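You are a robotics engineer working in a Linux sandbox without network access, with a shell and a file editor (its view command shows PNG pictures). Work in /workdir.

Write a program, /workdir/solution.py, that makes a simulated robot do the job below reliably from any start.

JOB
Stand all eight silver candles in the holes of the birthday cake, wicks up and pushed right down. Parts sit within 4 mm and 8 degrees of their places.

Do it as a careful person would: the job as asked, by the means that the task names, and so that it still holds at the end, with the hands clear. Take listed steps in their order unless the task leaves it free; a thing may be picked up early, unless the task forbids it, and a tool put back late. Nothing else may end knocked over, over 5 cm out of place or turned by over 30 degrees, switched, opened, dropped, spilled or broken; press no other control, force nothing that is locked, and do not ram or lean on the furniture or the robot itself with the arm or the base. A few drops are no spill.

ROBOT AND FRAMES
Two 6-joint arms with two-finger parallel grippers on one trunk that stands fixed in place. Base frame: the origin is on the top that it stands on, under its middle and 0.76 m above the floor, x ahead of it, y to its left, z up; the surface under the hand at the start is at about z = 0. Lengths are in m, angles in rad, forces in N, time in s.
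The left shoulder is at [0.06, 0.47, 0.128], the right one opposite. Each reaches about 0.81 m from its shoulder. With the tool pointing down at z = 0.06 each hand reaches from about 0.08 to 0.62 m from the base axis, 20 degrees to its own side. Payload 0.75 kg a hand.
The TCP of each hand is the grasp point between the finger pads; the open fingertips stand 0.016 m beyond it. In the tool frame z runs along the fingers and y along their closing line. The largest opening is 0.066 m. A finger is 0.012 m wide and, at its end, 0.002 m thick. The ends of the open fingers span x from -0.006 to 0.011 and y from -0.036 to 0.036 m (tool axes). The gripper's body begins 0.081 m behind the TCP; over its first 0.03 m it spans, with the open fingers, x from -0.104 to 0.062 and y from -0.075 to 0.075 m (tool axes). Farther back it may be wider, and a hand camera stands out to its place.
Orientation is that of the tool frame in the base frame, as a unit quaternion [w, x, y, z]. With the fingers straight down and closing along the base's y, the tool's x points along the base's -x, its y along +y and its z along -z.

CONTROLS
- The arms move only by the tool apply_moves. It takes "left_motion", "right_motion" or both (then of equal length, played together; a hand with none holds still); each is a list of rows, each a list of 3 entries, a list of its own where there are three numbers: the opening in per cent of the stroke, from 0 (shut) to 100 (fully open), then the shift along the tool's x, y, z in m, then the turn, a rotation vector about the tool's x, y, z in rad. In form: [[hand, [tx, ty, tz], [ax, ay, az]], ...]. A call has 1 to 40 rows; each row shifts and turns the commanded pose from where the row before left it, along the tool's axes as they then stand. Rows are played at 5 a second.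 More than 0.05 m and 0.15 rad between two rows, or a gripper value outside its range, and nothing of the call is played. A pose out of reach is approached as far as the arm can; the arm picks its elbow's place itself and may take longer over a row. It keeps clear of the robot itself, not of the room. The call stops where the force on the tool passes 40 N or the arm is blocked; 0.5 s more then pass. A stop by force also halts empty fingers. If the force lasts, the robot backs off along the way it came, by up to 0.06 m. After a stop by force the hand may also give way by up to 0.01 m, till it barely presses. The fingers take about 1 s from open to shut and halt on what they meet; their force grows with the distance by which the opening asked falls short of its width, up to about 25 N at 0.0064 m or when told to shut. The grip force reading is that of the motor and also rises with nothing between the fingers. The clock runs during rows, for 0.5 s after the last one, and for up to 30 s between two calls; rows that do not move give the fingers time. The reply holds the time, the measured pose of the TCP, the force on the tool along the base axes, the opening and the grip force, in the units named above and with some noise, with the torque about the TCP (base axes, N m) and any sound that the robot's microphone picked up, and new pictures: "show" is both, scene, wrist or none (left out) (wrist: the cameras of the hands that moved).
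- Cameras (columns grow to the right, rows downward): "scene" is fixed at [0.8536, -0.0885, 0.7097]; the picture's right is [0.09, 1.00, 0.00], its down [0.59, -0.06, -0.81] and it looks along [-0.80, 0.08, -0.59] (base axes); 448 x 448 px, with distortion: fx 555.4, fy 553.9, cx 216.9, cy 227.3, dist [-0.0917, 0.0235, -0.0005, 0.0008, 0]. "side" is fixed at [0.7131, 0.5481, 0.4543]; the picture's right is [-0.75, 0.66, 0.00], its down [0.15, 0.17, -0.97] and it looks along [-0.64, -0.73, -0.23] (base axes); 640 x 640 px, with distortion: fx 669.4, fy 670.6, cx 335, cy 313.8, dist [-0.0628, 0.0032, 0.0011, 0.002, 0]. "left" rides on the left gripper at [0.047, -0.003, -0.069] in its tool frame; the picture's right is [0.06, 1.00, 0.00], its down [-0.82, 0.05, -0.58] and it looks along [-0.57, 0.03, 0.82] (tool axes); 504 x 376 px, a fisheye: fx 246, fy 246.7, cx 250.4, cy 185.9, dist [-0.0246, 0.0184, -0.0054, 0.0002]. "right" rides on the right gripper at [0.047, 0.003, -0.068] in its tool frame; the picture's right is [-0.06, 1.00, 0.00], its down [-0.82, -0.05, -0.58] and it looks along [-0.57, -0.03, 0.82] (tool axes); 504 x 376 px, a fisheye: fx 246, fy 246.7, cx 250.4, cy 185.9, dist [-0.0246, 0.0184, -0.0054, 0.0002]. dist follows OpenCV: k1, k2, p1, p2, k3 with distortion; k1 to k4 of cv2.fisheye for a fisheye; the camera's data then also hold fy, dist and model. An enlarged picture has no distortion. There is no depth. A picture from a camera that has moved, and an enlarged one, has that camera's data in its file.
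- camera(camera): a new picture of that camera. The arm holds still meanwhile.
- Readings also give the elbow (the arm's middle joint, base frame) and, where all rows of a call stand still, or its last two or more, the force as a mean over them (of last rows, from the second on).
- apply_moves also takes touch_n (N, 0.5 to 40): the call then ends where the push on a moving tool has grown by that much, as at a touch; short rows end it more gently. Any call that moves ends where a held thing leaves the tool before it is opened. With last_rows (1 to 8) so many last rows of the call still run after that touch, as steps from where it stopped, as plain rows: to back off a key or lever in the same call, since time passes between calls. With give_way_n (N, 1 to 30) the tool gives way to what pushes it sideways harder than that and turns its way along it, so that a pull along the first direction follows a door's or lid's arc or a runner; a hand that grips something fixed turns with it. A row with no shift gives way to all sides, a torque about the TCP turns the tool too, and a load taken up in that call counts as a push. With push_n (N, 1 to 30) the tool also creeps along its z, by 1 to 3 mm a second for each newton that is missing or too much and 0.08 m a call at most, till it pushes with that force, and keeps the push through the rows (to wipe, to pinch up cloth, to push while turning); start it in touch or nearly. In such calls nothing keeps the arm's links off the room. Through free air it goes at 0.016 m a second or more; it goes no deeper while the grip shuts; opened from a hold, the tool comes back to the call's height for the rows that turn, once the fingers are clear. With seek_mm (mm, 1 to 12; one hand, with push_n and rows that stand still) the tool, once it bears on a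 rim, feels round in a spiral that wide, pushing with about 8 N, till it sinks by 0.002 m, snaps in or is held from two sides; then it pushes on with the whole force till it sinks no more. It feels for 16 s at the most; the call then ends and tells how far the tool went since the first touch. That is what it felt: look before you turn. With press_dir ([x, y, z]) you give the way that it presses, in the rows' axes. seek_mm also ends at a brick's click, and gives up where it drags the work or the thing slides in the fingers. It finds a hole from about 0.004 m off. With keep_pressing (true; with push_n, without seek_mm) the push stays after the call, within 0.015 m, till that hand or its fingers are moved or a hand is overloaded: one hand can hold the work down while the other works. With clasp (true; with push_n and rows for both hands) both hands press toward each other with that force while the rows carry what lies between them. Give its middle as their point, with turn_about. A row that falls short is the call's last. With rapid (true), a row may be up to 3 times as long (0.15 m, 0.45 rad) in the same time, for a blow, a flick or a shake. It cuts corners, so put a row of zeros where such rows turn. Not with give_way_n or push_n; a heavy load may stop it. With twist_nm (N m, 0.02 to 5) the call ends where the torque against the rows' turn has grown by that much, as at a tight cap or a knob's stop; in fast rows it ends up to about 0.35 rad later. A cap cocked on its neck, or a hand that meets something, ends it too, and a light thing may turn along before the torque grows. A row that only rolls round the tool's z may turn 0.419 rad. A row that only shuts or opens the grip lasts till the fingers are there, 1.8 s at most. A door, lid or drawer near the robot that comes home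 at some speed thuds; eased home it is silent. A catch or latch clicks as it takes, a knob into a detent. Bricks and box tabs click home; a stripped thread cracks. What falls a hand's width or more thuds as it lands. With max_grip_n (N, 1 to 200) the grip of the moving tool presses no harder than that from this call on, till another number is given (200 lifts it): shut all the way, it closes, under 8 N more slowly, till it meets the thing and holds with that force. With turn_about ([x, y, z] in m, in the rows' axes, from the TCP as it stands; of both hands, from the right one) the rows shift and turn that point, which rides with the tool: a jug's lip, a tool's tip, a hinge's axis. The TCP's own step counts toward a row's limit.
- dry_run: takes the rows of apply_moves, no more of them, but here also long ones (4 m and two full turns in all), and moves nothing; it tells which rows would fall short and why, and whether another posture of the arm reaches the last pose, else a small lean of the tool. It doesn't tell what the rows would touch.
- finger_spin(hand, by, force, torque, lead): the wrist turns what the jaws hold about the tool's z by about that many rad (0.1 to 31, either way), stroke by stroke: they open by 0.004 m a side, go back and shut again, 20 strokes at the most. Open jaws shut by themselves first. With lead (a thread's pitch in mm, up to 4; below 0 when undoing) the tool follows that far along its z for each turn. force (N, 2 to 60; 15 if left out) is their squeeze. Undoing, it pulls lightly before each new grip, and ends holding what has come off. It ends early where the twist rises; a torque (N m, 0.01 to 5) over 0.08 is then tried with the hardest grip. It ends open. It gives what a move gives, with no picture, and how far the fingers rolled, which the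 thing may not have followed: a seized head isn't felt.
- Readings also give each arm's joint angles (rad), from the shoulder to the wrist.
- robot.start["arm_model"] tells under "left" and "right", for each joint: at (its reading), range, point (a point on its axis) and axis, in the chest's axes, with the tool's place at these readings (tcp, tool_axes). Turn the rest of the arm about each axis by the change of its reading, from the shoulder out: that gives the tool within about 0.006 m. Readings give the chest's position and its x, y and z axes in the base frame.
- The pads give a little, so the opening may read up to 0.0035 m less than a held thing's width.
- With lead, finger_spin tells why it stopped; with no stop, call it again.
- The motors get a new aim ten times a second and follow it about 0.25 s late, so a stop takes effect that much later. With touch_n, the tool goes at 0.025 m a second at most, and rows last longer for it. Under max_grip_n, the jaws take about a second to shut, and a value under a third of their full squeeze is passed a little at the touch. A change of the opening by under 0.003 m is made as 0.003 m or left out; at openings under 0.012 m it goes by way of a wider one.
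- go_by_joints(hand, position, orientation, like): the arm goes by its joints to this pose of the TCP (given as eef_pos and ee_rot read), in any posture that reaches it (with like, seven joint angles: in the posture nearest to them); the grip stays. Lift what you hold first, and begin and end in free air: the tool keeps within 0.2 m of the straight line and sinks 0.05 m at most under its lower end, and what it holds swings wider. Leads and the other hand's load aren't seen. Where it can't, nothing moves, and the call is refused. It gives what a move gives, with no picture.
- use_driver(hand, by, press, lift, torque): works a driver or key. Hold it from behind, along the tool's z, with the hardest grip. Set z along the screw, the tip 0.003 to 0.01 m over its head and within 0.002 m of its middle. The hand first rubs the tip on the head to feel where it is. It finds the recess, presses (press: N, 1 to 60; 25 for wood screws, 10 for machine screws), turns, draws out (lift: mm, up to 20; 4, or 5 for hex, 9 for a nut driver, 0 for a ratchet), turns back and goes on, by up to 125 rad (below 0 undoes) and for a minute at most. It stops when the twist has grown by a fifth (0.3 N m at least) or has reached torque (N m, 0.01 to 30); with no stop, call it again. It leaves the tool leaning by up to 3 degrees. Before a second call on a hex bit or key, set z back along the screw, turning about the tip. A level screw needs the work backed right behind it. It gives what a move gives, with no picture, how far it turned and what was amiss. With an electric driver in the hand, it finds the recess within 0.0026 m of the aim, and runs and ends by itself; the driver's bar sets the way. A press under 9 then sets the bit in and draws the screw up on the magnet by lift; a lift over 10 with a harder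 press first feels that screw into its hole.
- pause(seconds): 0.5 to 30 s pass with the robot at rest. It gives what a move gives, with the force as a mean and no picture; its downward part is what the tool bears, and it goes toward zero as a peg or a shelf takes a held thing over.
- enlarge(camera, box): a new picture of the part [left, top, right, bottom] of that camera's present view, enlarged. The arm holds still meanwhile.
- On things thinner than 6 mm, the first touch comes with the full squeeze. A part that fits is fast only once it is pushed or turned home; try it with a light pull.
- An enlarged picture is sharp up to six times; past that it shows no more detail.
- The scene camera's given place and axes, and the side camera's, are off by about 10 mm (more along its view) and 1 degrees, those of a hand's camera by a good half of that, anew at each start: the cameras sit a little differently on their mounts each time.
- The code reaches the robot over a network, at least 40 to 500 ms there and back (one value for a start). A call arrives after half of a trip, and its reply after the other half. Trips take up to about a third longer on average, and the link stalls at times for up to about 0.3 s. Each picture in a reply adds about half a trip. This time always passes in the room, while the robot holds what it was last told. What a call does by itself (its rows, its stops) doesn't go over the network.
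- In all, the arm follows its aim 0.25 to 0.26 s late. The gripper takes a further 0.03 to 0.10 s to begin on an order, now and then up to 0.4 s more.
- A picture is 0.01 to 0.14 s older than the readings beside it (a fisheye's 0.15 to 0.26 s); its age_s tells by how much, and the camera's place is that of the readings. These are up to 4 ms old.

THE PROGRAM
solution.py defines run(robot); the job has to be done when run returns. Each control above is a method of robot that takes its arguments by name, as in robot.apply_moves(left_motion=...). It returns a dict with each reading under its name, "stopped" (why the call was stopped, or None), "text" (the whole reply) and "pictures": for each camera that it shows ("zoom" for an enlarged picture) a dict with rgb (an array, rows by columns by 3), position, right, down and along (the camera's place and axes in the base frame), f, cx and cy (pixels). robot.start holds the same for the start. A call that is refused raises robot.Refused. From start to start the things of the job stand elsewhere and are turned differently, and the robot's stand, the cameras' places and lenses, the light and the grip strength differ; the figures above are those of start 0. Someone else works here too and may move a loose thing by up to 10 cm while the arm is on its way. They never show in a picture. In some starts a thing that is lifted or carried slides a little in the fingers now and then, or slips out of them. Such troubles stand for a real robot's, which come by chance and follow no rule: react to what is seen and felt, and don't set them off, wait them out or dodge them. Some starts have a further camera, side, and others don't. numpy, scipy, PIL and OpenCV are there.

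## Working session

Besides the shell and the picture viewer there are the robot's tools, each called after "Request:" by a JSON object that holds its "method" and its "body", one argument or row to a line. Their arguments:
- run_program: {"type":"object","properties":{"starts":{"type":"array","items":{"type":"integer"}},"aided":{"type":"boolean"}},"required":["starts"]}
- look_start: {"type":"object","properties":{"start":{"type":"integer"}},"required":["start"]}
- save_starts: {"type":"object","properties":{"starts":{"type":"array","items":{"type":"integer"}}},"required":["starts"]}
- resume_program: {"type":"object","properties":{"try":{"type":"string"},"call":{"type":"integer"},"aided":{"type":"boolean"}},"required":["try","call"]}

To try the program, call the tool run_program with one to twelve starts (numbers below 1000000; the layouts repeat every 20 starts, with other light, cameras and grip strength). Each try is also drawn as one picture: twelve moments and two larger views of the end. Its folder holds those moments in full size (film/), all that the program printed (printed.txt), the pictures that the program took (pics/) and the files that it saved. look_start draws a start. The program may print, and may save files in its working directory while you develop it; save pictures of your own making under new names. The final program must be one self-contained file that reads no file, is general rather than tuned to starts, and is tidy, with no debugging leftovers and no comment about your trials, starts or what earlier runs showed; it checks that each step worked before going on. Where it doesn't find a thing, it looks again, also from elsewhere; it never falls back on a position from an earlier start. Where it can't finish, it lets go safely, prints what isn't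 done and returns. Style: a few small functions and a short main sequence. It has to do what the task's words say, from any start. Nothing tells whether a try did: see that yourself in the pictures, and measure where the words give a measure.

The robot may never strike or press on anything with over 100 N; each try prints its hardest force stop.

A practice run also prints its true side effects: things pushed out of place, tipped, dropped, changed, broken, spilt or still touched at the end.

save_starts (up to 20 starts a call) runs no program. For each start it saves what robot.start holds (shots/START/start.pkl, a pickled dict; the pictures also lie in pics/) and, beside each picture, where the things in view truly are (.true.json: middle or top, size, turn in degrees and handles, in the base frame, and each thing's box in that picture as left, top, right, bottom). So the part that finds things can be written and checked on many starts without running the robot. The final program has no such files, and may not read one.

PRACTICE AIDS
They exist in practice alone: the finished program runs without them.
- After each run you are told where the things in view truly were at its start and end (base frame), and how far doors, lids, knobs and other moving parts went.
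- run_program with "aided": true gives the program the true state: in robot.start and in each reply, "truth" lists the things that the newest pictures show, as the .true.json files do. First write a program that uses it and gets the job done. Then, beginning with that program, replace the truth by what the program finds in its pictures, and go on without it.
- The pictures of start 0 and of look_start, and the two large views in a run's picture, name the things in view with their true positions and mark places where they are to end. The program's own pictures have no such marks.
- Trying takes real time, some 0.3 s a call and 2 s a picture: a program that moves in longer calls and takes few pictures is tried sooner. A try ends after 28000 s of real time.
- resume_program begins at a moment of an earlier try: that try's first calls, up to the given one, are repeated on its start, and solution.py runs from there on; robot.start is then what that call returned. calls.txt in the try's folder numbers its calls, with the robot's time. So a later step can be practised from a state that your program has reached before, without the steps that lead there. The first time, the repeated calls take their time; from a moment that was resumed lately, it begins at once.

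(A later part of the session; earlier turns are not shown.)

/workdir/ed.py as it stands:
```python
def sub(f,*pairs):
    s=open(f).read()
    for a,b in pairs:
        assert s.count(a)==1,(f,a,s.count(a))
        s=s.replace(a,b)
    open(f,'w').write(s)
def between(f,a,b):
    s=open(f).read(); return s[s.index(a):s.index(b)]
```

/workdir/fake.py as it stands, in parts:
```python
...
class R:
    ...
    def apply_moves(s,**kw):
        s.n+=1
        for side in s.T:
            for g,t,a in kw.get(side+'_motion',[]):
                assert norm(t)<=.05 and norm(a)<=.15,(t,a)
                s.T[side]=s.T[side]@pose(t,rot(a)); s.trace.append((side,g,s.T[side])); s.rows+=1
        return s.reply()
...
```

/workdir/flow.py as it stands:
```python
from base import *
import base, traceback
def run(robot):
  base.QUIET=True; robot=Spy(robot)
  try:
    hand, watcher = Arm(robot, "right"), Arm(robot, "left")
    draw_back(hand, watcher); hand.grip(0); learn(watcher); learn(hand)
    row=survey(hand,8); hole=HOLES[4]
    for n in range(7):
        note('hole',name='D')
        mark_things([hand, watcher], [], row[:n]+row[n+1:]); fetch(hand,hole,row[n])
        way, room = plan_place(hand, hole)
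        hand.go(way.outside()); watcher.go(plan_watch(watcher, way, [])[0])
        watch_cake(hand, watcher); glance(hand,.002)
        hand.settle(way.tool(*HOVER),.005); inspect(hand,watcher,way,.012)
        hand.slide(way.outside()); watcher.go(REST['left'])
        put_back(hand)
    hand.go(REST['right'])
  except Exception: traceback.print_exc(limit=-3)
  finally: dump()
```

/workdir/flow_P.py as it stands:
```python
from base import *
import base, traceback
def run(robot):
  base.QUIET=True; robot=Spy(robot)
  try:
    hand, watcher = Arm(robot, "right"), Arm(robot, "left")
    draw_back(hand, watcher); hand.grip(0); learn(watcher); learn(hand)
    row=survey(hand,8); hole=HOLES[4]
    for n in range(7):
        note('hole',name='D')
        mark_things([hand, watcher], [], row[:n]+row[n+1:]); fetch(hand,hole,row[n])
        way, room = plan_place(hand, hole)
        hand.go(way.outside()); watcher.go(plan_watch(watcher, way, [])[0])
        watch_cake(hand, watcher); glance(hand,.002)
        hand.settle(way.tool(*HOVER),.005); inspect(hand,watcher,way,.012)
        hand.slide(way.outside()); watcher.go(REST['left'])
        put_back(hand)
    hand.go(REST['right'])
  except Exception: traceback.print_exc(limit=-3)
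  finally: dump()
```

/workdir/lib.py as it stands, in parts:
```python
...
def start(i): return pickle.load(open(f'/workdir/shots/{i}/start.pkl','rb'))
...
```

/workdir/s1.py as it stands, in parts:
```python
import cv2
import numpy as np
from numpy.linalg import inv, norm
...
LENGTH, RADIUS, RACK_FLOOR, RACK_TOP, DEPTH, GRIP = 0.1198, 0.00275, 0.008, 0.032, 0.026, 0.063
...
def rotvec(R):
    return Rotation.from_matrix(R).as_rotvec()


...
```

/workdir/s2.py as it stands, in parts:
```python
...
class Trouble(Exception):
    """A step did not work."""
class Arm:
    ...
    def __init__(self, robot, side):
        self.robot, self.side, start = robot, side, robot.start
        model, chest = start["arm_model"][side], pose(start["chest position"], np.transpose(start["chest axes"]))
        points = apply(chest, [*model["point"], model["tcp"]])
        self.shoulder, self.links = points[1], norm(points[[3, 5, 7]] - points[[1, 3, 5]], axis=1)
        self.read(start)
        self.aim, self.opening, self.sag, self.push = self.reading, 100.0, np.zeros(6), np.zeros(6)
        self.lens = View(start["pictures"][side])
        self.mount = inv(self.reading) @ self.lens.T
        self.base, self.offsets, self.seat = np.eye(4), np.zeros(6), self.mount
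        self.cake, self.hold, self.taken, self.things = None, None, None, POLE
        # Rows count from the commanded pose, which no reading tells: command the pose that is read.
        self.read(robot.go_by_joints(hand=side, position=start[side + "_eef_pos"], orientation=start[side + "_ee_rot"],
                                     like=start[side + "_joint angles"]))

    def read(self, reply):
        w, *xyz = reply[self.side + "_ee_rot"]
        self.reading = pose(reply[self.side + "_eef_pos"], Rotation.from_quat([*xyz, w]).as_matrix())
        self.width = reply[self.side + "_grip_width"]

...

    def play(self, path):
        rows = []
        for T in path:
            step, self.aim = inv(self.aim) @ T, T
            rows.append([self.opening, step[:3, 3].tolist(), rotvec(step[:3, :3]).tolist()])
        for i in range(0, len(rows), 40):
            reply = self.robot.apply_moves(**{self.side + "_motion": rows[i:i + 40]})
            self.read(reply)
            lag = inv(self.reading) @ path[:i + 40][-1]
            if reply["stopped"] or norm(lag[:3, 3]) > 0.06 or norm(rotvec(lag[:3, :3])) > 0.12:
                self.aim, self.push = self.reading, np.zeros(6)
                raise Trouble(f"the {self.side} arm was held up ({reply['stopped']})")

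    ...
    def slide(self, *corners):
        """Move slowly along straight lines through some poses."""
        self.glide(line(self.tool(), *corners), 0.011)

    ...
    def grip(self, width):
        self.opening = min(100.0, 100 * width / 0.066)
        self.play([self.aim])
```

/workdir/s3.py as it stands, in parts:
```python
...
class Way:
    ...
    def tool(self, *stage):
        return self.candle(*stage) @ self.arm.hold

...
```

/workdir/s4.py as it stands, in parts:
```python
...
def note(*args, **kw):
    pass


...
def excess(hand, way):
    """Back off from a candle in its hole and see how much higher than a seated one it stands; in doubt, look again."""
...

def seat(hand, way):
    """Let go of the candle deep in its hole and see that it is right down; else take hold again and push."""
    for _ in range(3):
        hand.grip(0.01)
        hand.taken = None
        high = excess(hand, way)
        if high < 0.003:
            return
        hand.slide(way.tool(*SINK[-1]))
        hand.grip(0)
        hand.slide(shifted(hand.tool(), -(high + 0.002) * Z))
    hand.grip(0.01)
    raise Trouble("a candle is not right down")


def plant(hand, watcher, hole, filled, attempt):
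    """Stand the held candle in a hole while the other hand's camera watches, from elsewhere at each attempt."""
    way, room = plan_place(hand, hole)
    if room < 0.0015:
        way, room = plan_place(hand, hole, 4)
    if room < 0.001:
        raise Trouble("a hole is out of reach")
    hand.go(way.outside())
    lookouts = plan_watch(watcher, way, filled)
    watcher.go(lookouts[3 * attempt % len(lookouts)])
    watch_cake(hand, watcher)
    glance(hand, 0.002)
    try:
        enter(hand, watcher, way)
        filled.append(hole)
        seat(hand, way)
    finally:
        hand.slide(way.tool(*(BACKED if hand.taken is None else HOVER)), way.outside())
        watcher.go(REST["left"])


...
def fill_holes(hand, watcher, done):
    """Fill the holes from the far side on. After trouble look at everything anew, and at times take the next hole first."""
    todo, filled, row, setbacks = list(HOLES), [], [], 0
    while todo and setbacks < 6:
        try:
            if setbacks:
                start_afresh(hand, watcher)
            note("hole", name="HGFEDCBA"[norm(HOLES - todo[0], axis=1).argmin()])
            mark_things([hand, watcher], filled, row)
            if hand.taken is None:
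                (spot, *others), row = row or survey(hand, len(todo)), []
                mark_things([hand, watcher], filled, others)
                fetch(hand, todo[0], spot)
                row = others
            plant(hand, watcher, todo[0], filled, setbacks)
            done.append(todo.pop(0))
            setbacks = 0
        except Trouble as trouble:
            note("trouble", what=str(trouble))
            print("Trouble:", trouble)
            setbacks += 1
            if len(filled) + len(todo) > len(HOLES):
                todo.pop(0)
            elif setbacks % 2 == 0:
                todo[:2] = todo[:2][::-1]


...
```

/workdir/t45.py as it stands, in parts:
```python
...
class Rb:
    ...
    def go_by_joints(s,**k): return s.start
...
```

Request:
{"method": "run_program", "body": {
  "starts": [55,54],
  "aided": true
}}

```text
start 55: the program ran to its end; ended at 718 s after 307 calls; force stops 0; side effects: none; picture: runs/050_start55/film.png
truly, at the start (base frame, m): silver birthday candle middle [0.229, 0.114, 0.072], turned -179.0 degrees; silver birthday candle middle [0.23, 0.072, 0.072], turned -179.0 degrees; silver birthday candle middle [0.231, 0.03, 0.072], turned -179.0 degrees; silver birthday candle middle [0.232, -0.012, 0.072], turned -179.0 degrees; silver birthday candle middle [0.233, -0.054, 0.072], turned -179.0 degrees; silver birthday candle middle [0.234, -0.096, 0.072], turned -179.0 degrees; silver birthday candle middle [0.235, -0.138, 0.072], turned -179.0 degrees; silver birthday candle middle [0.236, -0.18, 0.072], turned -179.0 degrees; pearl cake pick middle [0.496, -0.188, 0.242], turned -90.0 degrees; chocolate birthday cake middle [0.47, -0.12, 0.157], turned 0.0 degrees; pearl cake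 pick middle [0.496, -0.04, 0.237], turned 90.0 degrees; pearl cake pick middle [0.561, -0.116, 0.252], turned 0.0 degrees; greeting card middle [0.501, 0.47, 0.074], turned -85.0 degrees; glass cake stand middle [0.47, -0.12, 0.053], turned 180.0 degrees; black mobile phone middle [0.29, 0.39, 0.005], turned -80.0 degrees; phone side button middle [0.324, 0.358, 0.005], slid to -0.0 (shut 0.0, open 0.001)
truly, at the end (base frame, m): silver birthday candle middle [0.229, 0.114, 0.072], turned -179.0 degrees; silver birthday candle middle [0.23, 0.072, 0.072], turned -179.0 degrees; silver birthday candle middle [0.231, 0.03, 0.072], turned -179.0 degrees; silver birthday candle middle [0.233, -0.012, 0.072], turned -178.0 degrees; silver birthday candle middle [0.233, -0.054, 0.072], turned -179.0 degrees; silver birthday candle middle [0.234, -0.095, 0.072], turned -173.0 degrees; silver birthday candle middle [0.236, -0.138, 0.072], turned -168.0 degrees; silver birthday candle middle [0.237, -0.18, 0.072], turned -178.0 degrees; wooden candle block middle [0.233, -0.033, 0.016], turned -89.0 degrees; chocolate birthday cake middle [0.47, -0.12, 0.157], turned 0.0 degrees; pearl cake pick middle [0.496, -0.04, 0.237], turned 90.0 degrees; glass cake stand middle [0.47, -0.12, 0.053], turned 180.0 degrees; greeting card middle [0.501, 0.47, 0.074], turned -85.0 degrees; pearl cake pick middle [0.496, -0.188, 0.242], turned -90.0 degrees; black mobile phone middle [0.29, 0.39, 0.005], turned -80.0 degrees; phone side button middle [0.324, 0.358, 0.005], slid to -0.0 (shut 0.0, open 0.001)
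truly, parts that move: phone side button slides from 0 (shut) to 1 (open) mm: -0 at the start, -0 to -0 on the way, -0 at the end; lighter safety slide slides from 0 (shut) to 8 (open) mm: -0 at the start, -0 to -0 on the way, -0 at the end; lighter trigger slides from 0 (shut) to 7 (open) mm: -0 at the start, -0 to -0 on the way, -0 at the end; camera shutter button slides from 0 (shut) to 2 (open) mm: -0 at the start, -0 to -0 on the way, -0 at the end; camera power button slides from 0 (shut) to 2 (open) mm: -0 at the start, -0 to -0 on the way, -0 at the end; camera battery flap turns from 0 (shut) to 110 (open) degrees: 0 at the start, 0 to 0 on the way, 0 at the end
Traceback (most recent call last):
  File "/workdir/flow.py", line 11, in run
    mark_things([hand, watcher], [], row[:n]+row[n+1:]); fetch(hand,hole,row[n])
                                                         ~~~~~^^^^^^^^^^^^^^^^^^
  File "<string>", line 715, in fetch
  File "<string>", line 598, in plan_pick
base.Trouble: a candle is out of reach

start 54: the program ran to its end; ended at 495 s after 212 calls; force stops 0; side effects: none; picture: runs/050_start54/film.png
truly, at the start (base frame, m): silver birthday candle middle [0.253, 0.096, 0.072], turned 160.0 degrees; silver birthday candle middle [0.238, 0.056, 0.072], turned 160.0 degrees; silver birthday candle middle [0.224, 0.017, 0.072], turned 160.0 degrees; silver birthday candle middle [0.209, -0.023, 0.072], turned 160.0 degrees; silver birthday candle middle [0.194, -0.062, 0.072], turned 160.0 degrees; silver birthday candle middle [0.18, -0.101, 0.072], turned 160.0 degrees; silver birthday candle middle [0.165, -0.141, 0.072], turned 160.0 degrees; silver birthday candle middle [0.151, -0.18, 0.072], turned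 160.0 degrees; pearl cake pick middle [0.496, -0.138, 0.242], turned -90.0 degrees; chocolate birthday cake middle [0.47, -0.07, 0.157], turned 0.0 degrees; pearl cake pick middle [0.561, -0.066, 0.252], turned 0.0 degrees; pearl cake pick middle [0.496, 0.01, 0.237], turned 90.0 degrees; greeting card middle [0.501, 0.52, 0.074], turned -85.0 degrees; black mobile phone middle [0.29, 0.44, 0.005], turned -80.0 degrees; lighter safety slide middle [0.285, -0.28, 0.011], slid to -0.0 (shut 0.0, open 0.008); glass cake stand middle [0.47, -0.07, 0.053], turned 180.0 degrees
truly, at the end (base frame, m): silver birthday candle middle [0.253, 0.095, 0.072], turned 160.0 degrees; silver birthday candle middle [0.238, 0.056, 0.072], turned 160.0 degrees; silver birthday candle middle [0.223, 0.017, 0.072], turned 160.0 degrees; silver birthday candle middle [0.209, -0.023, 0.072], turned 160.0 degrees; silver birthday candle middle [0.194, -0.062, 0.072], turned 160.0 degrees; silver birthday candle middle [0.18, -0.102, 0.072], turned 178.0 degrees; silver birthday candle middle [0.165, -0.141, 0.072], turned 148.0 degrees; silver birthday candle middle [0.151, -0.18, 0.072], turned 160.0 degrees; wooden candle block middle [0.202, -0.042, 0.016], turned -110.0 degrees; lighter safety slide middle [0.285, -0.28, 0.011], slid to -0.0 (shut 0.0, open 0.008); red candle lighter middle [0.305, -0.304, 0.011], turned 20.0 degrees; lighter trigger middle [0.289, -0.314, 0.011], slid to -0.0 (shut 0.0, open 0.007); chocolate birthday cake middle [0.47, -0.07, 0.157], turned 0.0 degrees; greeting card middle [0.501, 0.52, 0.074], turned -85.0 degrees; phone side button middle [0.324, 0.408, 0.005], slid to -0.0 (shut 0.0, open 0.001); glass cake stand middle [0.47, -0.07, 0.053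], turned 180.0 degrees
truly, parts that move: lighter safety slide slides from 0 (shut) to 8 (open) mm: -0 at the start, -0 to -0 on the way, -0 at the end; lighter trigger slides from 0 (shut) to 7 (open) mm: -0 at the start, -0 to -0 on the way, -0 at the end; phone side button slides from 0 (shut) to 1 (open) mm: -0 at the start, -0 to -0 on the way, -0 at the end; camera power button slides from 0 (shut) to 2 (open) mm: -0 at the start, -0 to -0 on the way, -0 at the end; camera shutter button slides from 0 (shut) to 2 (open) mm: -0 at the start, -0 to -0 on the way, -0 at the end; camera battery flap turns from 0 (shut) to 110 (open) degrees: 0 at the start, 0 to 0 on the way, 0 at the end
Traceback (most recent call last):
  File "/workdir/flow.py", line 11, in run
    mark_things([hand, watcher], [], row[:n]+row[n+1:]); fetch(hand,hole,row[n])
                                                         ~~~~~^^^^^^^^^^^^^^^^^^
  File "<string>", line 715, in fetch
  File "<string>", line 598, in plan_pick
base.Trouble: a candle is out of reach
```

```bash
cd /workdir && cp flow_plain.py flow.py && python - <<'E'
from ed import *
sub('s1.py',('import cv2\n','''"""Stands eight candles in a birthday cake.

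The right hand takes the candles from their rack and puts them in; the left hand's camera watches from the side.
Both arms first learn the errors of their readings from the sugar pearls on the cake, which also tell where the holes
are. Each held candle is measured with both cameras, dipped into its hole at a lean, set upright and checked.
"""
from contextlib import suppress

import cv2
'''))
sub('s2.py',
(between('s2.py','        self.read(robot.go_by_joints','    def read('),
'''        with suppress(robot.Refused):
            self.read(robot.go_by_joints(hand=side, position=start[side + "_eef_pos"],
                                         orientation=start[side + "_ee_rot"], like=start[side + "_joint angles"]))

'''),
(between('s2.py','    def play(','            if reply["stopped"]'),
'''    def play(self, path):
        """Command some poses as they are, and check that the arm has followed."""
        for i in range(0, len(path), 40):
            part = path[i:i + 40]
            steps = [inv(A) @ B for A, B in zip([self.aim] + part, part)]
            rows = [[self.opening, step[:3, 3].tolist(), rotvec(step[:3, :3]).tolist()] for step in steps]
            reply = self.robot.apply_moves(**{self.side + "_motion": rows})
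            self.read(reply)
            self.aim, lag = part[-1], inv(self.reading) @ part[-1]
'''))
sub('s4.py',
(between('s4.py','def seat(','def plant('),
'''def seat(hand, way):
    """Let go of the candle deep in its hole and see that it is right down; else take hold again and push."""
    hand.taken = None
    hand.grip(0.01)
    for _ in range(3):
        high = excess(hand, way)
        if high < 0.003:
            return
        hand.slide(way.tool(0, 0, 1000 * (high - DEPTH)))
        hand.grip(0)
        try:
            hand.slide(way.tool(0, 0, -1000 * DEPTH - 1))
        finally:
            hand.grip(0.01)
    raise Trouble("a candle is not right down")


'''),
('        except Trouble as trouble:\n            note(','        except (Trouble, hand.robot.Refused) as trouble:\n            note('))
E
python build.py; awk 'length>120{print FILENAME":"FNR": "$0}' s1.py s2.py s3.py s4.py | grep -v ": *note("
```

```text
953 lines; longest 165
s1.py:34: WIRES = [[(24.4, v - 3, z) for v, z in ((-12, 191), (-18, 235), (-33, 271), (-47, 293), (-62, 309), (-88, 320), (-102, 317), (-113, 302), (-117, 286), (-117, 250))],
s1.py:35:          [(24.4, v - 3, z) for v, z in ((26, 191), (32, 235), (47, 265), (70, 292), (94, 307), (120, 307), (131, 302), (139, 282), (139, 241))],
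s1.py:36:          [(u, 1, z) for u, z in ((57, 191), (60, 240), (68, 290), (83, 330), (98, 340), (113, 335), (121, 310), (121, 275))]]
s1.py:178:         i, k = np.nonzero((norm(beside[:, :, None] - unit(sight), axis=-1) * norm(sight, axis=1) > radii + 0.0002).all(2))
s1.py:180:         white = np.nan_to_num(view.sample(PEARLS[i, None] + (radii[i, None] + steps)[..., None] * outward[:, None]).min(2), nan=-1)
s1.py:193:     """Fit a view's pose to the pearls' middles and then to their rims, from each of some starts; gives the best score."""
s1.py:291:     along, arc, score = np.arange(-reach - 0.008, reach + 0.008, 0.0002)[:, None, None], np.linspace(-0.9, 0.9, 7)[:, None], 0
s1.py:303:     """How far a candle's wax tip lies beyond its expected place on the candle's line, and how well its shape matches."""
s1.py:307:     side, shape, match = unit(np.cross(axis, foot - view.T[:3, 3])), np.float32(np.abs(beside[5:-5]) < width[:, None]), 0
s2.py:43:         return np.array([bearing(wrist), lean, bend, bearing(M[:, 2]), np.arccos(M[2, 2]), np.arctan2(M[2, 1], -M[2, 0])])
s2.py:66:         return (np.abs(q[2:] - [80, 0, 70, 0]) < np.add([59, 150, 48, 160], slack)).all() and norm(nearest) > 0.085 - slack / 1000
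s2.py:100:             return np.concatenate([x / spread] + [np.r_[gap[:3, 3] / 0.0003, rotvec(gap[:3, :3]) / 0.0015] for gap in gaps])
s2.py:135:                 aims += list(np.linspace(aims[-1], first + lead, int(np.abs(first + lead - aims[-1]).sum() / 0.06) + 2)[1:])
s3.py:4:     boxes = [((-25, 25), (-75, 75), (-103, -77)), ((-30, 30), (-35, 35), (-240, -95)), ((-104, -20), (-21, 21), (-140, -98)),
s3.py:21:     rims = [r * ring + z * Z for r, z in ((0.171, 0.105), (0.15, 0.1), (0.114, 0.15), (0.114, 0.19), (0.09, 0.192), (0.065, 0.192))]
s3.py:29:         arm.things = np.vstack([POLE, apply(arm.cake, cake_points(filled))] + [dots([spot, spot + 0.135 * Z]) for spot in row])
s3.py:34:     return min(0.016, *(clearance(arm.things, T, opening) for T in poses)) if all(arm.reaches(T, slack) for T in poses) else -1
s3.py:74:         carrying = line(self.tool(*HOVER), self.outside(), gap=0.02) + [self.tool(*stage) for stage in [HOVER] + DIP[::2] + SINK[::2]]
s3.py:86:     way = max((Way(arm, hole, heading, ease) for heading in np.radians(np.arange(-20, 121, 3)) for ease in (0, 0.4)), key=merit)
s3.py:109:     """Poses, best first, from which the other hand's camera sees a candle over a hole from the side and apart from the rest."""
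s4.py:4: TOURS = {"right": [(10, 25, 0.15, 0.36), (-5, 45, 0.16, 0.31), (15, 50, 0.16, 0.28), (40, 35, 0.15, 0.34), (75, 30, 0.16, 0.34), (75, 50, 0.18, 0.30)],
s4.py:16:     """Search for the cake and take a close picture of it; gives the arm's reading and the camera's pose in the cake's frame."""
s4.py:48:             T = pose(arm.cake[:3, 3] - distance * level(np.radians(heading)) + height * Z, attitude(*np.radians([heading, tilt])))
s4.py:79:     scores = np.array([outline(view, grid + np.arange(0.04, 0.11, 0.002)[:, None, None] * Z, Z).mean(0) for view in views])
s4.py:166:     candle, score = measure((aside, close), (0.012, 0.0015), guess, (max(0.005, 0.004 - height), hand.hold[2, 3] - 0.013))
s4.py:309:     """Fill the holes from the far side on. After trouble look at everything anew, and at times take the next hole first."""
s4.py:349:         print(f"Not done: {len(HOLES) - len(done)} of the {len(HOLES)} candles are not known to stand right down in the cake.")
```

```bash
cd /workdir && ls && wc -l s1.py s2.py s3.py s4.py && cat build.py && cat ed.py && awk 'length>120{print FILENAME":"FNR": "$0}' s1.py s2.py s3.py s4.py | grep -v ": *note("
```

```text
__pycache__
a1.txt
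a2.txt
an1.py
an1_0.pkl
an1_12.pkl
an1_9.pkl
an2.py
ba0.py
ba1.py
ba2.py
ba3.py
ba4.pkl
ba4.py
bak
bak2
bak3
bak4
base.py
build.py
cake.py
clear.py
core.py
dev.py
dev2.py
ed.py
fake.py
final.py
flow.py
flow_F.py
flow_H.py
flow_P.py
flow_full.py
flow_plain.py
flow_run.py
kin.py
ld.py
lg.py
lib.py
mont.py
pearls.txt
pics
plog.py
plot.py
rebuild.py
rep.py
runs
s1.py
s2.py
s2_old.py
s3.py
s3_old.py
s4.py
s4_old.py
shots
solution.py
start0
t1.py
t10.py
t11.py
t12.py
t13.py
t14.py
t15.py
t16.py
t17.py
t18.py
t19.py
t2.py
t20.py
t21.py
t22.py
t23.py
t24.py
t25.py
t26.py
t27.py
t28.py
t29.py
t3.py
t30.py
t31.py
t32.py
t33.py
t34.py
t35.py
t36.py
t37.py
t38.py
t39.py
t4.py
t40.py
t41.py
t42.py
t43.py
t44.py
t45.py
t5.py
t6.py
t7.py
t8.py
t9.py
tplan.py
vis.py
viz
wrapper.py
  314 s1.py
  189 s2.py
  125 s3.py
  349 s4.py
  977 total
# assemble final.py from s1..s4 without the dev logging
import re,ast
src='\n\n'.join(open('s%d.py'%i).read().strip('\n')+'\n' for i in (1,2,3,4))
src=src.replace('def note(*args, **kw):\n    pass\n\n\n','')
src=''.join(l for l in src.splitlines(True) if not l.lstrip().startswith('note('))
src=re.sub(r'\n{4,}','\n\n\n',src)
ast.parse(src); assert 'note' not in src
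open('final.py','w').write(src); print(len(src.splitlines()),'lines; longest',max(map(len,src.splitlines())))
def sub(f,*pairs):
    s=open(f).read()
    for a,b in pairs:
        assert s.count(a)==1,(f,a,s.count(a))
        s=s.replace(a,b)
    open(f,'w').write(s)
def between(f,a,b):
    s=open(f).read(); return s[s.index(a):s.index(b)]
s1.py:34: WIRES = [[(24.4, v - 3, z) for v, z in ((-12, 191), (-18, 235), (-33, 271), (-47, 293), (-62, 309), (-88, 320), (-102, 317), (-113, 302), (-117, 286), (-117, 250))],
s1.py:35:          [(24.4, v - 3, z) for v, z in ((26, 191), (32, 235), (47, 265), (70, 292), (94, 307), (120, 307), (131, 302), (139, 282), (139, 241))],
s1.py:36:          [(u, 1, z) for u, z in ((57, 191), (60, 240), (68, 290), (83, 330), (98, 340), (113, 335), (121, 310), (121, 275))]]
s1.py:178:         i, k = np.nonzero((norm(beside[:, :, None] - unit(sight), axis=-1) * norm(sight, axis=1) > radii + 0.0002).all(2))
s1.py:180:         white = np.nan_to_num(view.sample(PEARLS[i, None] + (radii[i, None] + steps)[..., None] * outward[:, None]).min(2), nan=-1)
s1.py:193:     """Fit a view's pose to the pearls' middles and then to their rims, from each of some starts; gives the best score."""
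s1.py:291:     along, arc, score = np.arange(-reach - 0.008, reach + 0.008, 0.0002)[:, None, None], np.linspace(-0.9, 0.9, 7)[:, None], 0
s1.py:303:     """How far a candle's wax tip lies beyond its expected place on the candle's line, and how well its shape matches."""
s1.py:307:     side, shape, match = unit(np.cross(axis, foot - view.T[:3, 3])), np.float32(np.abs(beside[5:-5]) < width[:, None]), 0
s2.py:43:         return np.array([bearing(wrist), lean, bend, bearing(M[:, 2]), np.arccos(M[2, 2]), np.arctan2(M[2, 1], -M[2, 0])])
s2.py:66:         return (np.abs(q[2:] - [80, 0, 70, 0]) < np.add([59, 150, 48, 160], slack)).all() and norm(nearest) > 0.085 - slack / 1000
s2.py:100:             return np.concatenate([x / spread] + [np.r_[gap[:3, 3] / 0.0003, rotvec(gap[:3, :3]) / 0.0015] for gap in gaps])
s2.py:135:                 aims += list(np.linspace(aims[-1], first + lead, int(np.abs(first + lead - aims[-1]).sum() / 0.06) + 2)[1:])
s3.py:4:     boxes = [((-25, 25), (-75, 75), (-103, -77)), ((-30, 30), (-35, 35), (-240, -95)), ((-104, -20), (-21, 21), (-140, -98)),
s3.py:21:     rims = [r * ring + z * Z for r, z in ((0.171, 0.105), (0.15, 0.1), (0.114, 0.15), (0.114, 0.19), (0.09, 0.192), (0.065, 0.192))]
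s3.py:29:         arm.things = np.vstack([POLE, apply(arm.cake, cake_points(filled))] + [dots([spot, spot + 0.135 * Z]) for spot in row])
s3.py:34:     return min(0.016, *(clearance(arm.things, T, opening) for T in poses)) if all(arm.reaches(T, slack) for T in poses) else -1
s3.py:74:         carrying = line(self.tool(*HOVER), self.outside(), gap=0.02) + [self.tool(*stage) for stage in [HOVER] + DIP[::2] + SINK[::2]]
s3.py:86:     way = max((Way(arm, hole, heading, ease) for heading in np.radians(np.arange(-20, 121, 3)) for ease in (0, 0.4)), key=merit)
s3.py:109:     """Poses, best first, from which the other hand's camera sees a candle over a hole from the side and apart from the rest."""
s4.py:4: TOURS = {"right": [(10, 25, 0.15, 0.36), (-5, 45, 0.16, 0.31), (15, 50, 0.16, 0.28), (40, 35, 0.15, 0.34), (75, 30, 0.16, 0.34), (75, 50, 0.18, 0.30)],
s4.py:16:     """Search for the cake and take a close picture of it; gives the arm's reading and the camera's pose in the cake's frame."""
s4.py:48:             T = pose(arm.cake[:3, 3] - distance * level(np.radians(heading)) + height * Z, attitude(*np.radians([heading, tilt])))
s4.py:79:     scores = np.array([outline(view, grid + np.arange(0.04, 0.11, 0.002)[:, None, None] * Z, Z).mean(0) for view in views])
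s4.py:166:     candle, score = measure((aside, close), (0.012, 0.0015), guess, (max(0.005, 0.004 - height), hand.hold[2, 3] - 0.013))
s4.py:309:     """Fill the holes from the far side on. After trouble look at everything anew, and at times take the next hole first."""
s4.py:349:         print(f"Not done: {len(HOLES) - len(done)} of the {len(HOLES)} candles are not known to stand right down in the cake.")
```

```bash
cd /workdir && cat s1.py
```

```text
"""Stands eight candles in a birthday cake.

The right hand takes the candles from their rack and puts them in; the left hand's camera watches from the side.
Both arms first learn the errors of their readings from the sugar pearls on the cake, which also tell where the holes
are. Each held candle is measured with both cameras, dipped into its hole at a lean, set upright and checked.
"""
from contextlib import suppress

import cv2
import numpy as np
from numpy.linalg import inv, norm
from scipy import ndimage
from scipy.optimize import least_squares
from scipy.spatial import cKDTree
from scipy.spatial.transform import Rotation

X, Y, Z = np.eye(3)

# The cake's shape, in mm from the point on the table under its middle: sugar pearls (x, y, radius), holes, wire picks.
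SUGAR = np.array([
    (-52.3, -91.4, 1.9), (-30.6, -100.2, 1.7), (-25.4, -87.3, 2.4), (-28.7, -99.6, 2.0), (-19.9, -89.7, 3.4),
    (-19.5, -98.4, 2.8), (-6.6, -100.1, 2.9), (-6.7, -103.2, 1.9), (-5.1, -94.4, 2.3), (6.9, -99.7, 1.8),
    (17.1, -93.8, 3.2), (21.0, -91.7, 2.2), (30.3, -96.9, 2.5), (28.9, -92.3, 3.4), (42.9, -89.5, 3.4),
    (41.0, -80.8, 2.6), (53.5, -88.4, 3.0), (62.4, -77.4, 3.3), (57.9, -67.8, 3.1), (63.9, -61.9, 1.9),
    (67.6, -64.1, 2.0), (80.4, -51.5, 1.8), (94.4, -28.2, 2.9), (98.0, -18.7, 3.4), (94.8, 28.1, 1.9),
    (82.4, 29.5, 3.3), (86.9, 46.6, 1.7), (82.2, 49.2, 2.9), (79.3, 63.7, 3.2), (68.2, 60.2, 3.2),
    (70.0, 62.8, 2.5), (52.8, 73.4, 1.9), (48.9, 75.5, 1.8), (39.6, 84.6, 2.5), (34.2, 82.8, 2.2),
    (37.0, 93.6, 1.6), (23.8, 96.3, 1.7), (21.7, 99.6, 2.3), (12.3, 98.9, 2.0), (8.2, 87.9, 3.2), (7.5, 90.0, 3.2),
    (-4.5, 89.4, 3.0), (-6.8, 100.6, 1.6), (-13.4, 98.1, 2.2), (-12.9, 90.3, 2.9), (-17.7, 96.9, 2.5),
    (-21.4, 87.2, 3.2), (-37.7, 87.1, 2.8)]) / 1000
PEARLS, PEARL_RADII = SUGAR * [1, 1, 0] + 0.19285 * Z, SUGAR[:, 2]
HOLES = np.array([(48.9, -68.3, 191), (0, 80.2, 191), (0.9, -80.4, 191), (-41.8, 67.9, 191), (-41.6, -0.3, 191),
                  (-41.5, -68.2, 191), (-73.8, 34.6, 191), (-73.5, -35.4, 191)]) / 1000
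WIRES = [[(24.4, v - 3, z) for v, z in ((-12, 191), (-18, 235), (-33, 271), (-47, 293), (-62, 309), (-88, 320), (-102, 317), (-113, 302), (-117, 286), (-117, 250))],
         [(24.4, v - 3, z) for v, z in ((26, 191), (32, 235), (47, 265), (70, 292), (94, 307), (120, 307), (131, 302), (139, 282), (139, 241))],
         [(u, 1, z) for u, z in ((57, 191), (60, 240), (68, 290), (83, 330), (98, 340), (113, 335), (121, 310), (121, 275))]]
LENGTH, RADIUS, RACK_FLOOR, RACK_TOP, DEPTH, GRIP = 0.1198, 0.00275, 0.008, 0.032, 0.026, 0.063
RING, PITCH = 0.22, 0.042


def unit(v):
    return v / np.maximum(norm(v, axis=-1, keepdims=True), 1e-12)


def rot(v):
    return cv2.Rodrigues(np.asarray(v, float))[0]


def rotvec(R):
    return Rotation.from_matrix(R).as_rotvec()


def pose(position, R=np.eye(3)):
    T = np.eye(4)
    T[:3, :3], T[:3, 3] = R, position
    return T


def apply(T, points):
    return np.asarray(points) @ T[:3, :3].T + T[:3, 3]


def level(angle):
    return np.stack([np.cos(angle), np.sin(angle), 0 * angle], -1)


def bearing(v):
    return np.arctan2(v[..., 1], v[..., 0])


def attitude(heading, tilt):
    """Tool axes for fingers that lean out of the vertical by tilt and point along heading."""
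    return rot(heading * Z) @ rot((np.pi - tilt) * Y)


def shifted(T, by):
    return pose(T[:3, 3] + by, T[:3, :3])


def line(*corners, gap=0.01):
    """Poses along straight lines from each of some poses to the next."""
    path = []
    for A, B in zip(corners, corners[1:]):
        shift, turn = (B - A)[:3, 3], rotvec(B[:3, :3] @ A[:3, :3].T)
        n = int(max(norm(shift), 0.15 * norm(turn)) / gap) + 1
        path += [pose(A[:3, 3] + k * shift, rot(k * turn) @ A[:3, :3]) for k in np.arange(1, n + 1) / n]
    return path


def dots(corners, gap=0.005):
    return np.vstack([np.linspace(a, b, int(norm(b - a) / gap) + 2) for a, b in zip(corners, corners[1:])])


class View:
    """A hand camera's picture together with the camera's pose T."""

    def __init__(self, picture):
        self.rgb = picture["rgb"]
        self.light = np.sqrt(self.rgb.astype(np.float32) / 255)
        self.f = np.array([picture["f"], picture.get("fy", picture["f"])])
        self.c = np.array([picture["cx"], picture["cy"]])
        self.lens = [*picture["dist"][::-1], 1] if picture.get("model") == "fisheye" else None
        axes = np.array([picture["right"], picture["down"], picture["along"]]).T
        self.T = pose(picture["position"], rot(rotvec(axes)))

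    def project(self, points):
        d = apply(inv(self.T), points)
        if self.lens is None:
            return d[..., :2] / np.maximum(d[..., 2:], 1e-4) * self.f + self.c
        angle = np.arctan2(norm(d[..., :2], axis=-1), d[..., 2])[..., None]
        return unit(d[..., :2]) * angle * np.polyval(self.lens, angle ** 2) * self.f + self.c

    def rays(self, pixels):
        m = (pixels - self.c) / self.f
        if self.lens is None:
            return unit(np.c_[m, np.ones(len(m))])
        angle = size = norm(m, axis=1, keepdims=True)
        for _ in range(5):
            angle = size / np.polyval(self.lens, angle ** 2)
        return np.c_[unit(m) * np.sin(angle), np.cos(angle)]

    def sample(self, points):
        uv = self.project(points).astype(np.float32)
        return cv2.remap(self.light, uv, None, cv2.INTER_LINEAR, borderValue=[np.nan] * 3)


def white_spots(view):
    """Directions and angular radii of the small round white things in a picture."""
    grey = view.light.min(2)
    scales = np.geomspace(1, 12, 10)
    S = np.array([-s * s * cv2.Laplacian(cv2.GaussianBlur(grey, (0, 0), s), cv2.CV_32F) for s in scales])
    k, y, x = np.nonzero(((S == ndimage.maximum_filter(S, 3)) & (S > 0.08))[:-1, 3:-3, 3:-3])
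    n = np.array([[S[k, y + 3 + i, x + 3 + j] for j in (-1, 0, 1)] for i in (-1, 0, 1)])
    gx, gy = (n[1, 2] - n[1, 0]) / 2, (n[2, 1] - n[0, 1]) / 2
    xx, yy = n[1, 2] + n[1, 0] - 2 * n[1, 1], n[2, 1] + n[0, 1] - 2 * n[1, 1]
    xy = (n[2, 2] + n[0, 0] - n[2, 0] - n[0, 2]) / 4
    det = xx * yy - xy * xy
    ok = det > 0.19 * (xx + yy) ** 2
    pixels = np.c_[x, y][ok] + 3 - np.c_[yy * gx - xy * gy, xx * gy - xy * gx][ok] / det[ok, None]
    rays = view.rays(pixels)
    return rays, norm(view.rays(pixels + [1, 0]) - rays, axis=1) * scales[k[ok]] * 1.414


def match_pearls(rays, sizes, guess, trust):
    """Fit a camera's pose in the cake's frame to the middles of the sugar pearls; gives a score and the pose."""
    tree, T = cKDTree(rays), guess
    prior = np.diag([(0.0003 * 0.25 / trust) ** 2] * 3 + [(0.0003 / trust) ** 2] * 3) / 0.2 ** 2
    for slack in (5, 5, 4, 3, 2.5, 2, 1.5, 1.2, 1, 1):
        d = apply(inv(T), PEARLS)
        far, e = norm(d, axis=1), unit(d)
        gap, j = tree.query(e)
        gap, own = gap * far * 1000, cKDTree(e)
        ok = (gap < slack) & (own.query(rays[j])[1] == np.arange(len(e)))
        ok &= np.abs(np.log(sizes[j] * far / PEARL_RADII)) < 0.6
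        if slack < 2:
            ok &= own.query(e, 2)[0][:, 1] * far > 1.6 * PEARL_RADII
        if ok.sum() < 5:
            return 0, guess
        e, w = e[ok], np.repeat(1 / (1 + (2.5 * gap[ok] / slack) ** 2), 3)
        turn, shift = -np.cross(np.eye(3), e[:, None]), (np.eye(3) - e[..., None] * e[:, None]) / far[ok, None, None]
        J = np.concatenate([turn, shift], 2).reshape(-1, 6)
        back = inv(T) @ guess
        x = np.linalg.solve(J.T * w @ J + prior,
                            J.T * w @ (e - rays[j[ok]]).ravel() + prior @ np.r_[rotvec(back[:3, :3]), back[:3, 3]])
        T = T @ pose(x[3:], rot(x[:3]))
    return np.exp(-(gap[ok] / 0.4) ** 2 / 2).sum(), T


def fit_pearls(view, trust):
    """Refine a view's pose in the cake's frame on the rims of the pearls; gives how many whole rims agree."""
    guess, swell, angles = view.T, 0.0, np.radians(np.linspace(-30, 210, 16))[:, None]
    prior = np.diag([(0.00015 / trust) ** 2] * 3 + [(0.0006 / trust) ** 2] * 3 + [4])
    for slack in np.geomspace(0.0024, 0.0006, 14):
        sight, radii = PEARLS - view.T[:3, 3], PEARL_RADII + swell
        across = unit(np.cross(sight, Z))
        outward = np.cos(angles) * across[:, None] + np.sin(angles) * np.cross(across, unit(sight))[:, None]
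        beside = unit(sight[:, None] + (radii[:, None, None] + 0.0006) * outward)
        i, k = np.nonzero((norm(beside[:, :, None] - unit(sight), axis=-1) * norm(sight, axis=1) > radii + 0.0002).all(2))
        outward, steps = outward[i, k], np.linspace(-1, 1, 21) * (slack + 0.0004)
        white = np.nan_to_num(view.sample(PEARLS[i, None] + (radii[i, None] + steps)[..., None] * outward[:, None]).min(2), nan=-1)
        drop, inside = np.maximum(-np.diff(white), 0) ** 3 + 1e-12, white[:, :8].max(1)
        gap = drop @ (steps[1:] + steps[:-1]) / 2 / drop.sum(1)
        w = np.clip((inside - white[:, -8:].min(1) - 0.12) / 0.15, 0, 1) * (white.min(1) >= 0) * (inside > 0.55)
        w = w / (1 + (3 * gap / slack) ** 2)
        J = np.c_[np.cross(outward, sight[i]), -outward, np.ones(len(i))]
        back = np.r_[rotvec(guess[:3, :3] @ view.T[:3, :3].T), (guess - view.T)[:3, 3], -swell]
        x = np.linalg.solve(J.T * w @ J + prior, J.T * w @ gap + prior @ back)
        view.T, swell = pose(view.T[:3, 3] + x[3:6], rot(x[:3]) @ view.T[:3, :3]), swell + x[6]
    return w[np.abs(gap) < 0.0003].sum() / len(angles)


def refit(view, starts, trust):
    """Fit a view's pose to the pearls' middles and then to their rims, from each of some starts; gives the best score."""
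    spots, fits = white_spots(view), []
    for start in starts:
        view.T = match_pearls(*spots, start, trust)[1]
        fits.append((fit_pearls(view, trust), view.T))
    score, view.T = max(fits, key=lambda fit: fit[0])
    return score


def find_cake(view):
    """Search a picture for the pattern of pearls; gives a match score and the camera's pose in the cake's frame."""
    rays, sizes = white_spots(view)
    d, height = rays @ view.T[:3, :3].T, view.T[2, 3] - PEARLS[:, 2].mean()
    far = height / np.maximum(-d[:, 2], 1e-3)
    spots = (d @ [1, 1j, 0] * far)[(far * sizes > 0.001) & (far * sizes < 0.005) & (far < 0.5)]
    if len(spots) < 8:
        return 0, view.T
    def cell(z):
        return tuple(np.clip(part * 1000 + 500.5, 0, 999).astype(int) for part in (z.real, z.imag))
    empty = np.ones((1000, 1000), np.uint8)
    empty[cell(spots)] = 0
    near = np.exp(-(cv2.distanceTransform(empty, cv2.DIST_L2, 3) / 3) ** 2) + 0.1
    near = np.maximum(np.log(near / cv2.blur(near, (25, 25))), -0.3)
    pearls, (i, j), guesses = PEARLS @ [1, 1j, 0], np.nonzero(~np.eye(len(spots), dtype=bool)), []
    pairs = np.random.default_rng(0).choice(pearls, (150, 2))
    for a, b in pairs[np.abs(pairs[:, 0] - pairs[:, 1]) > 0.07][:60]:
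        scale = (spots[i] - spots[j]) / (a - b)
        ok = np.abs(np.log(np.abs(scale) + 1e-9)) < 0.2
        scale, centre = scale[ok], spots[i[ok]] - scale[ok] * a
        votes = near[cell(scale[:, None] * pearls + centre[:, None])].sum(1)
        guesses += [(votes[k], scale[k], -centre[k] / scale[k]) for k in np.argsort(-votes)[:2]]
    fits = [match_pearls(rays, sizes, pose([at.real, at.imag, view.T[2, 3] - height + height / abs(scale)],
                                         rot(-np.angle(scale) * Z) @ view.T[:3, :3]), 0.03)
            for _, scale, at in sorted(guesses, key=lambda g: -g[0])[:25]]
    return max(fits, key=lambda fit: fit[0], default=(0, view.T))


def greyness(view, spots):
    """How clearly an upright candle shows at each spot of the table, as a grey line against the wood."""
    centres = spots[:, None] + np.arange(0.036, 0.12, 0.007)[:, None] * Z
    sight = centres - view.T[:3, 3]
    side = unit(np.cross(Z, sight)) * (RADIUS + 1.5 * norm(sight, axis=-1, keepdims=True) / view.f[0])
    left, middle, right = (c[..., 2] / (c.sum(-1) + 0.1) for c in (view.sample(centres + k * side) for k in (-1, 0, 1)))
    return np.clip(np.nan_to_num(middle - np.maximum(left, right)) / 0.03, -0.3, 1).mean(1)


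def find_row(views, count):
    """The best fitting row of upright candles, from right to left, and the score of each."""
    cell, corner = 0.0015, np.array([0.02, -0.36, 0])
    grid = corner + cell * np.stack([*np.mgrid[:270, :480], np.zeros((270, 480))], -1)
    votes = ndimage.gaussian_filter(sum(np.array([greyness(view, line) for line in grid]) for view in views), 0.6)
    fits = []
    for angle in np.radians(np.arange(40, 140, 0.4)):
        steps = np.rint(np.outer(np.arange(count) * PITCH / cell, level(angle)[:2])).astype(int)
        total = sum(np.roll(votes, -step, (0, 1)) for step in steps)
        first = np.unravel_index(total.argmax(), total.shape)
        fits.append((total.max(), angle, first, votes[tuple(((first + steps) % votes.shape).T)]))
    _, angle, first, scores = max(fits, key=lambda fit: fit[0])
    return grid[first] + np.outer(np.arange(count) * PITCH, level(angle)), scores


def outline(view, centres, axis, radius=RADIUS):
    """How clearly both edges of a rod show at each of a grid of centres, whose first index runs along the rod."""
    sight = centres - view.T[:3, 3]
    side, pixel = unit(np.cross(axis, sight)), np.maximum(0.7 * norm(sight, axis=-1, keepdims=True) / view.f[0], 0.0002)
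    edges = []
    for r in (-radius, radius):
        step = view.sample(centres + (r + pixel) * side) - view.sample(centres + (r - pixel) * side)
        edges.append(norm(ndimage.uniform_filter1d(np.nan_to_num(step), 5, axis=0), axis=-1))
    left, right = (edge / (edge + 0.08) for edge in edges)
    return np.sqrt(left * right)


def trace(view, foot, axis, span, slack):
    """Find a candle near a guessed line: the side direction, the sideways gaps at both ends of span, and a score."""
    side = unit(np.cross(axis, foot - view.T[:3, 3]))
    along, beside = np.arange(*span, 0.001), np.linspace(-slack, slack, 61)
    shown = outline(view, foot + along[:, None, None] * axis + beside[:, None] * side, axis)
    ends = np.mgrid[:61, :61]
    scores = shown[np.arange(len(along))[:, None, None], np.linspace(*ends, len(along)).round().astype(int)].mean(0)
    best = np.unravel_index(scores.argmax(), scores.shape)
    return side, beside[list(best)], scores.max()


def measure(views, slacks, candle, span):
    """Refine a candle's pose on some views, searching so far to its sides in each; gives it and the weakest score."""
    foot, axis = candle[:3, 3], candle[:3, 2]
    for share in (1, 0.3, 0.1):
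        sides, gaps, scores = zip(*(trace(view, foot, axis, span, share * slack) for view, slack in zip(views, slacks)))
        low, high = foot + np.outer(span, axis) + np.linalg.lstsq(np.array(sides), np.array(gaps), rcond=0.1)[0].T
        axis = unit(high - low)
        foot = low - span[0] * axis
    return pose(foot, rot(np.cross(candle[:3, 2], axis)) @ candle[:3, :3]), min(scores)


def find_foot(views, candle, reach):
    """How far a candle's lower end lies above its expected place on the candle's line."""
    foot, axis = candle[:3, 3], candle[:3, 2]
    along, arc, score = np.arange(-reach - 0.008, reach + 0.008, 0.0002)[:, None, None], np.linspace(-0.9, 0.9, 7)[:, None], 0
    for view in views:
        side = unit(np.cross(axis, foot - view.T[:3, 3]))
        rim = foot + along * axis + 0.0023 * (np.sin(arc) * side + np.cos(arc) * np.cross(axis, side))
        step = np.nan_to_num(view.sample(rim + 0.0005 * axis) - view.sample(rim - 0.0005 * axis)).mean(1)
        end = np.maximum(step @ [-0.5, 0.3, 1], 0) + 0.3 * norm(step, axis=1)
        flanks = np.correlate(outline(view, foot + along * axis, axis)[:, 0], np.sign(np.arange(-40, 41)) / 40)
        score = score + (end / (end + 0.08))[40:-40] + 2 * flanks
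    return along[40 + score.argmax(), 0, 0]


def find_top(view, candle, reach=0.022, sideways=0.0015):
    """How far a candle's wax tip lies beyond its expected place on the candle's line, and how well its shape matches."""
    foot, axis = candle[:3, 3], candle[:3, 2]
    along, beside = np.arange(-reach - 0.012, reach + 0.012, 0.00025), np.linspace(-0.005, 0.005, 41)
    width = np.interp(np.linspace(-12, 12, 97), [-7, 0, 0.3, 9, 9.3], [2.75, 1, 0.5, 0.5, -1]) / 1000
    side, shape, match = unit(np.cross(axis, foot - view.T[:3, 3])), np.float32(np.abs(beside[5:-5]) < width[:, None]), 0
    for shift in np.arange(-sideways, sideways + 0.001, 0.0015):
        strip = view.sample(foot + (LENGTH + along[:, None, None]) * axis + (shift + beside[:, None]) * side)
        contrast = np.nan_to_num(np.minimum(*(norm(strip - strip[:, None, k], axis=-1) for k in (1, -2))))
        match = np.maximum(match, cv2.matchTemplate(contrast / (contrast + 0.05), shape, cv2.TM_CCOEFF_NORMED).max(1))
    return along[48 + match.argmax()], match.max()
```

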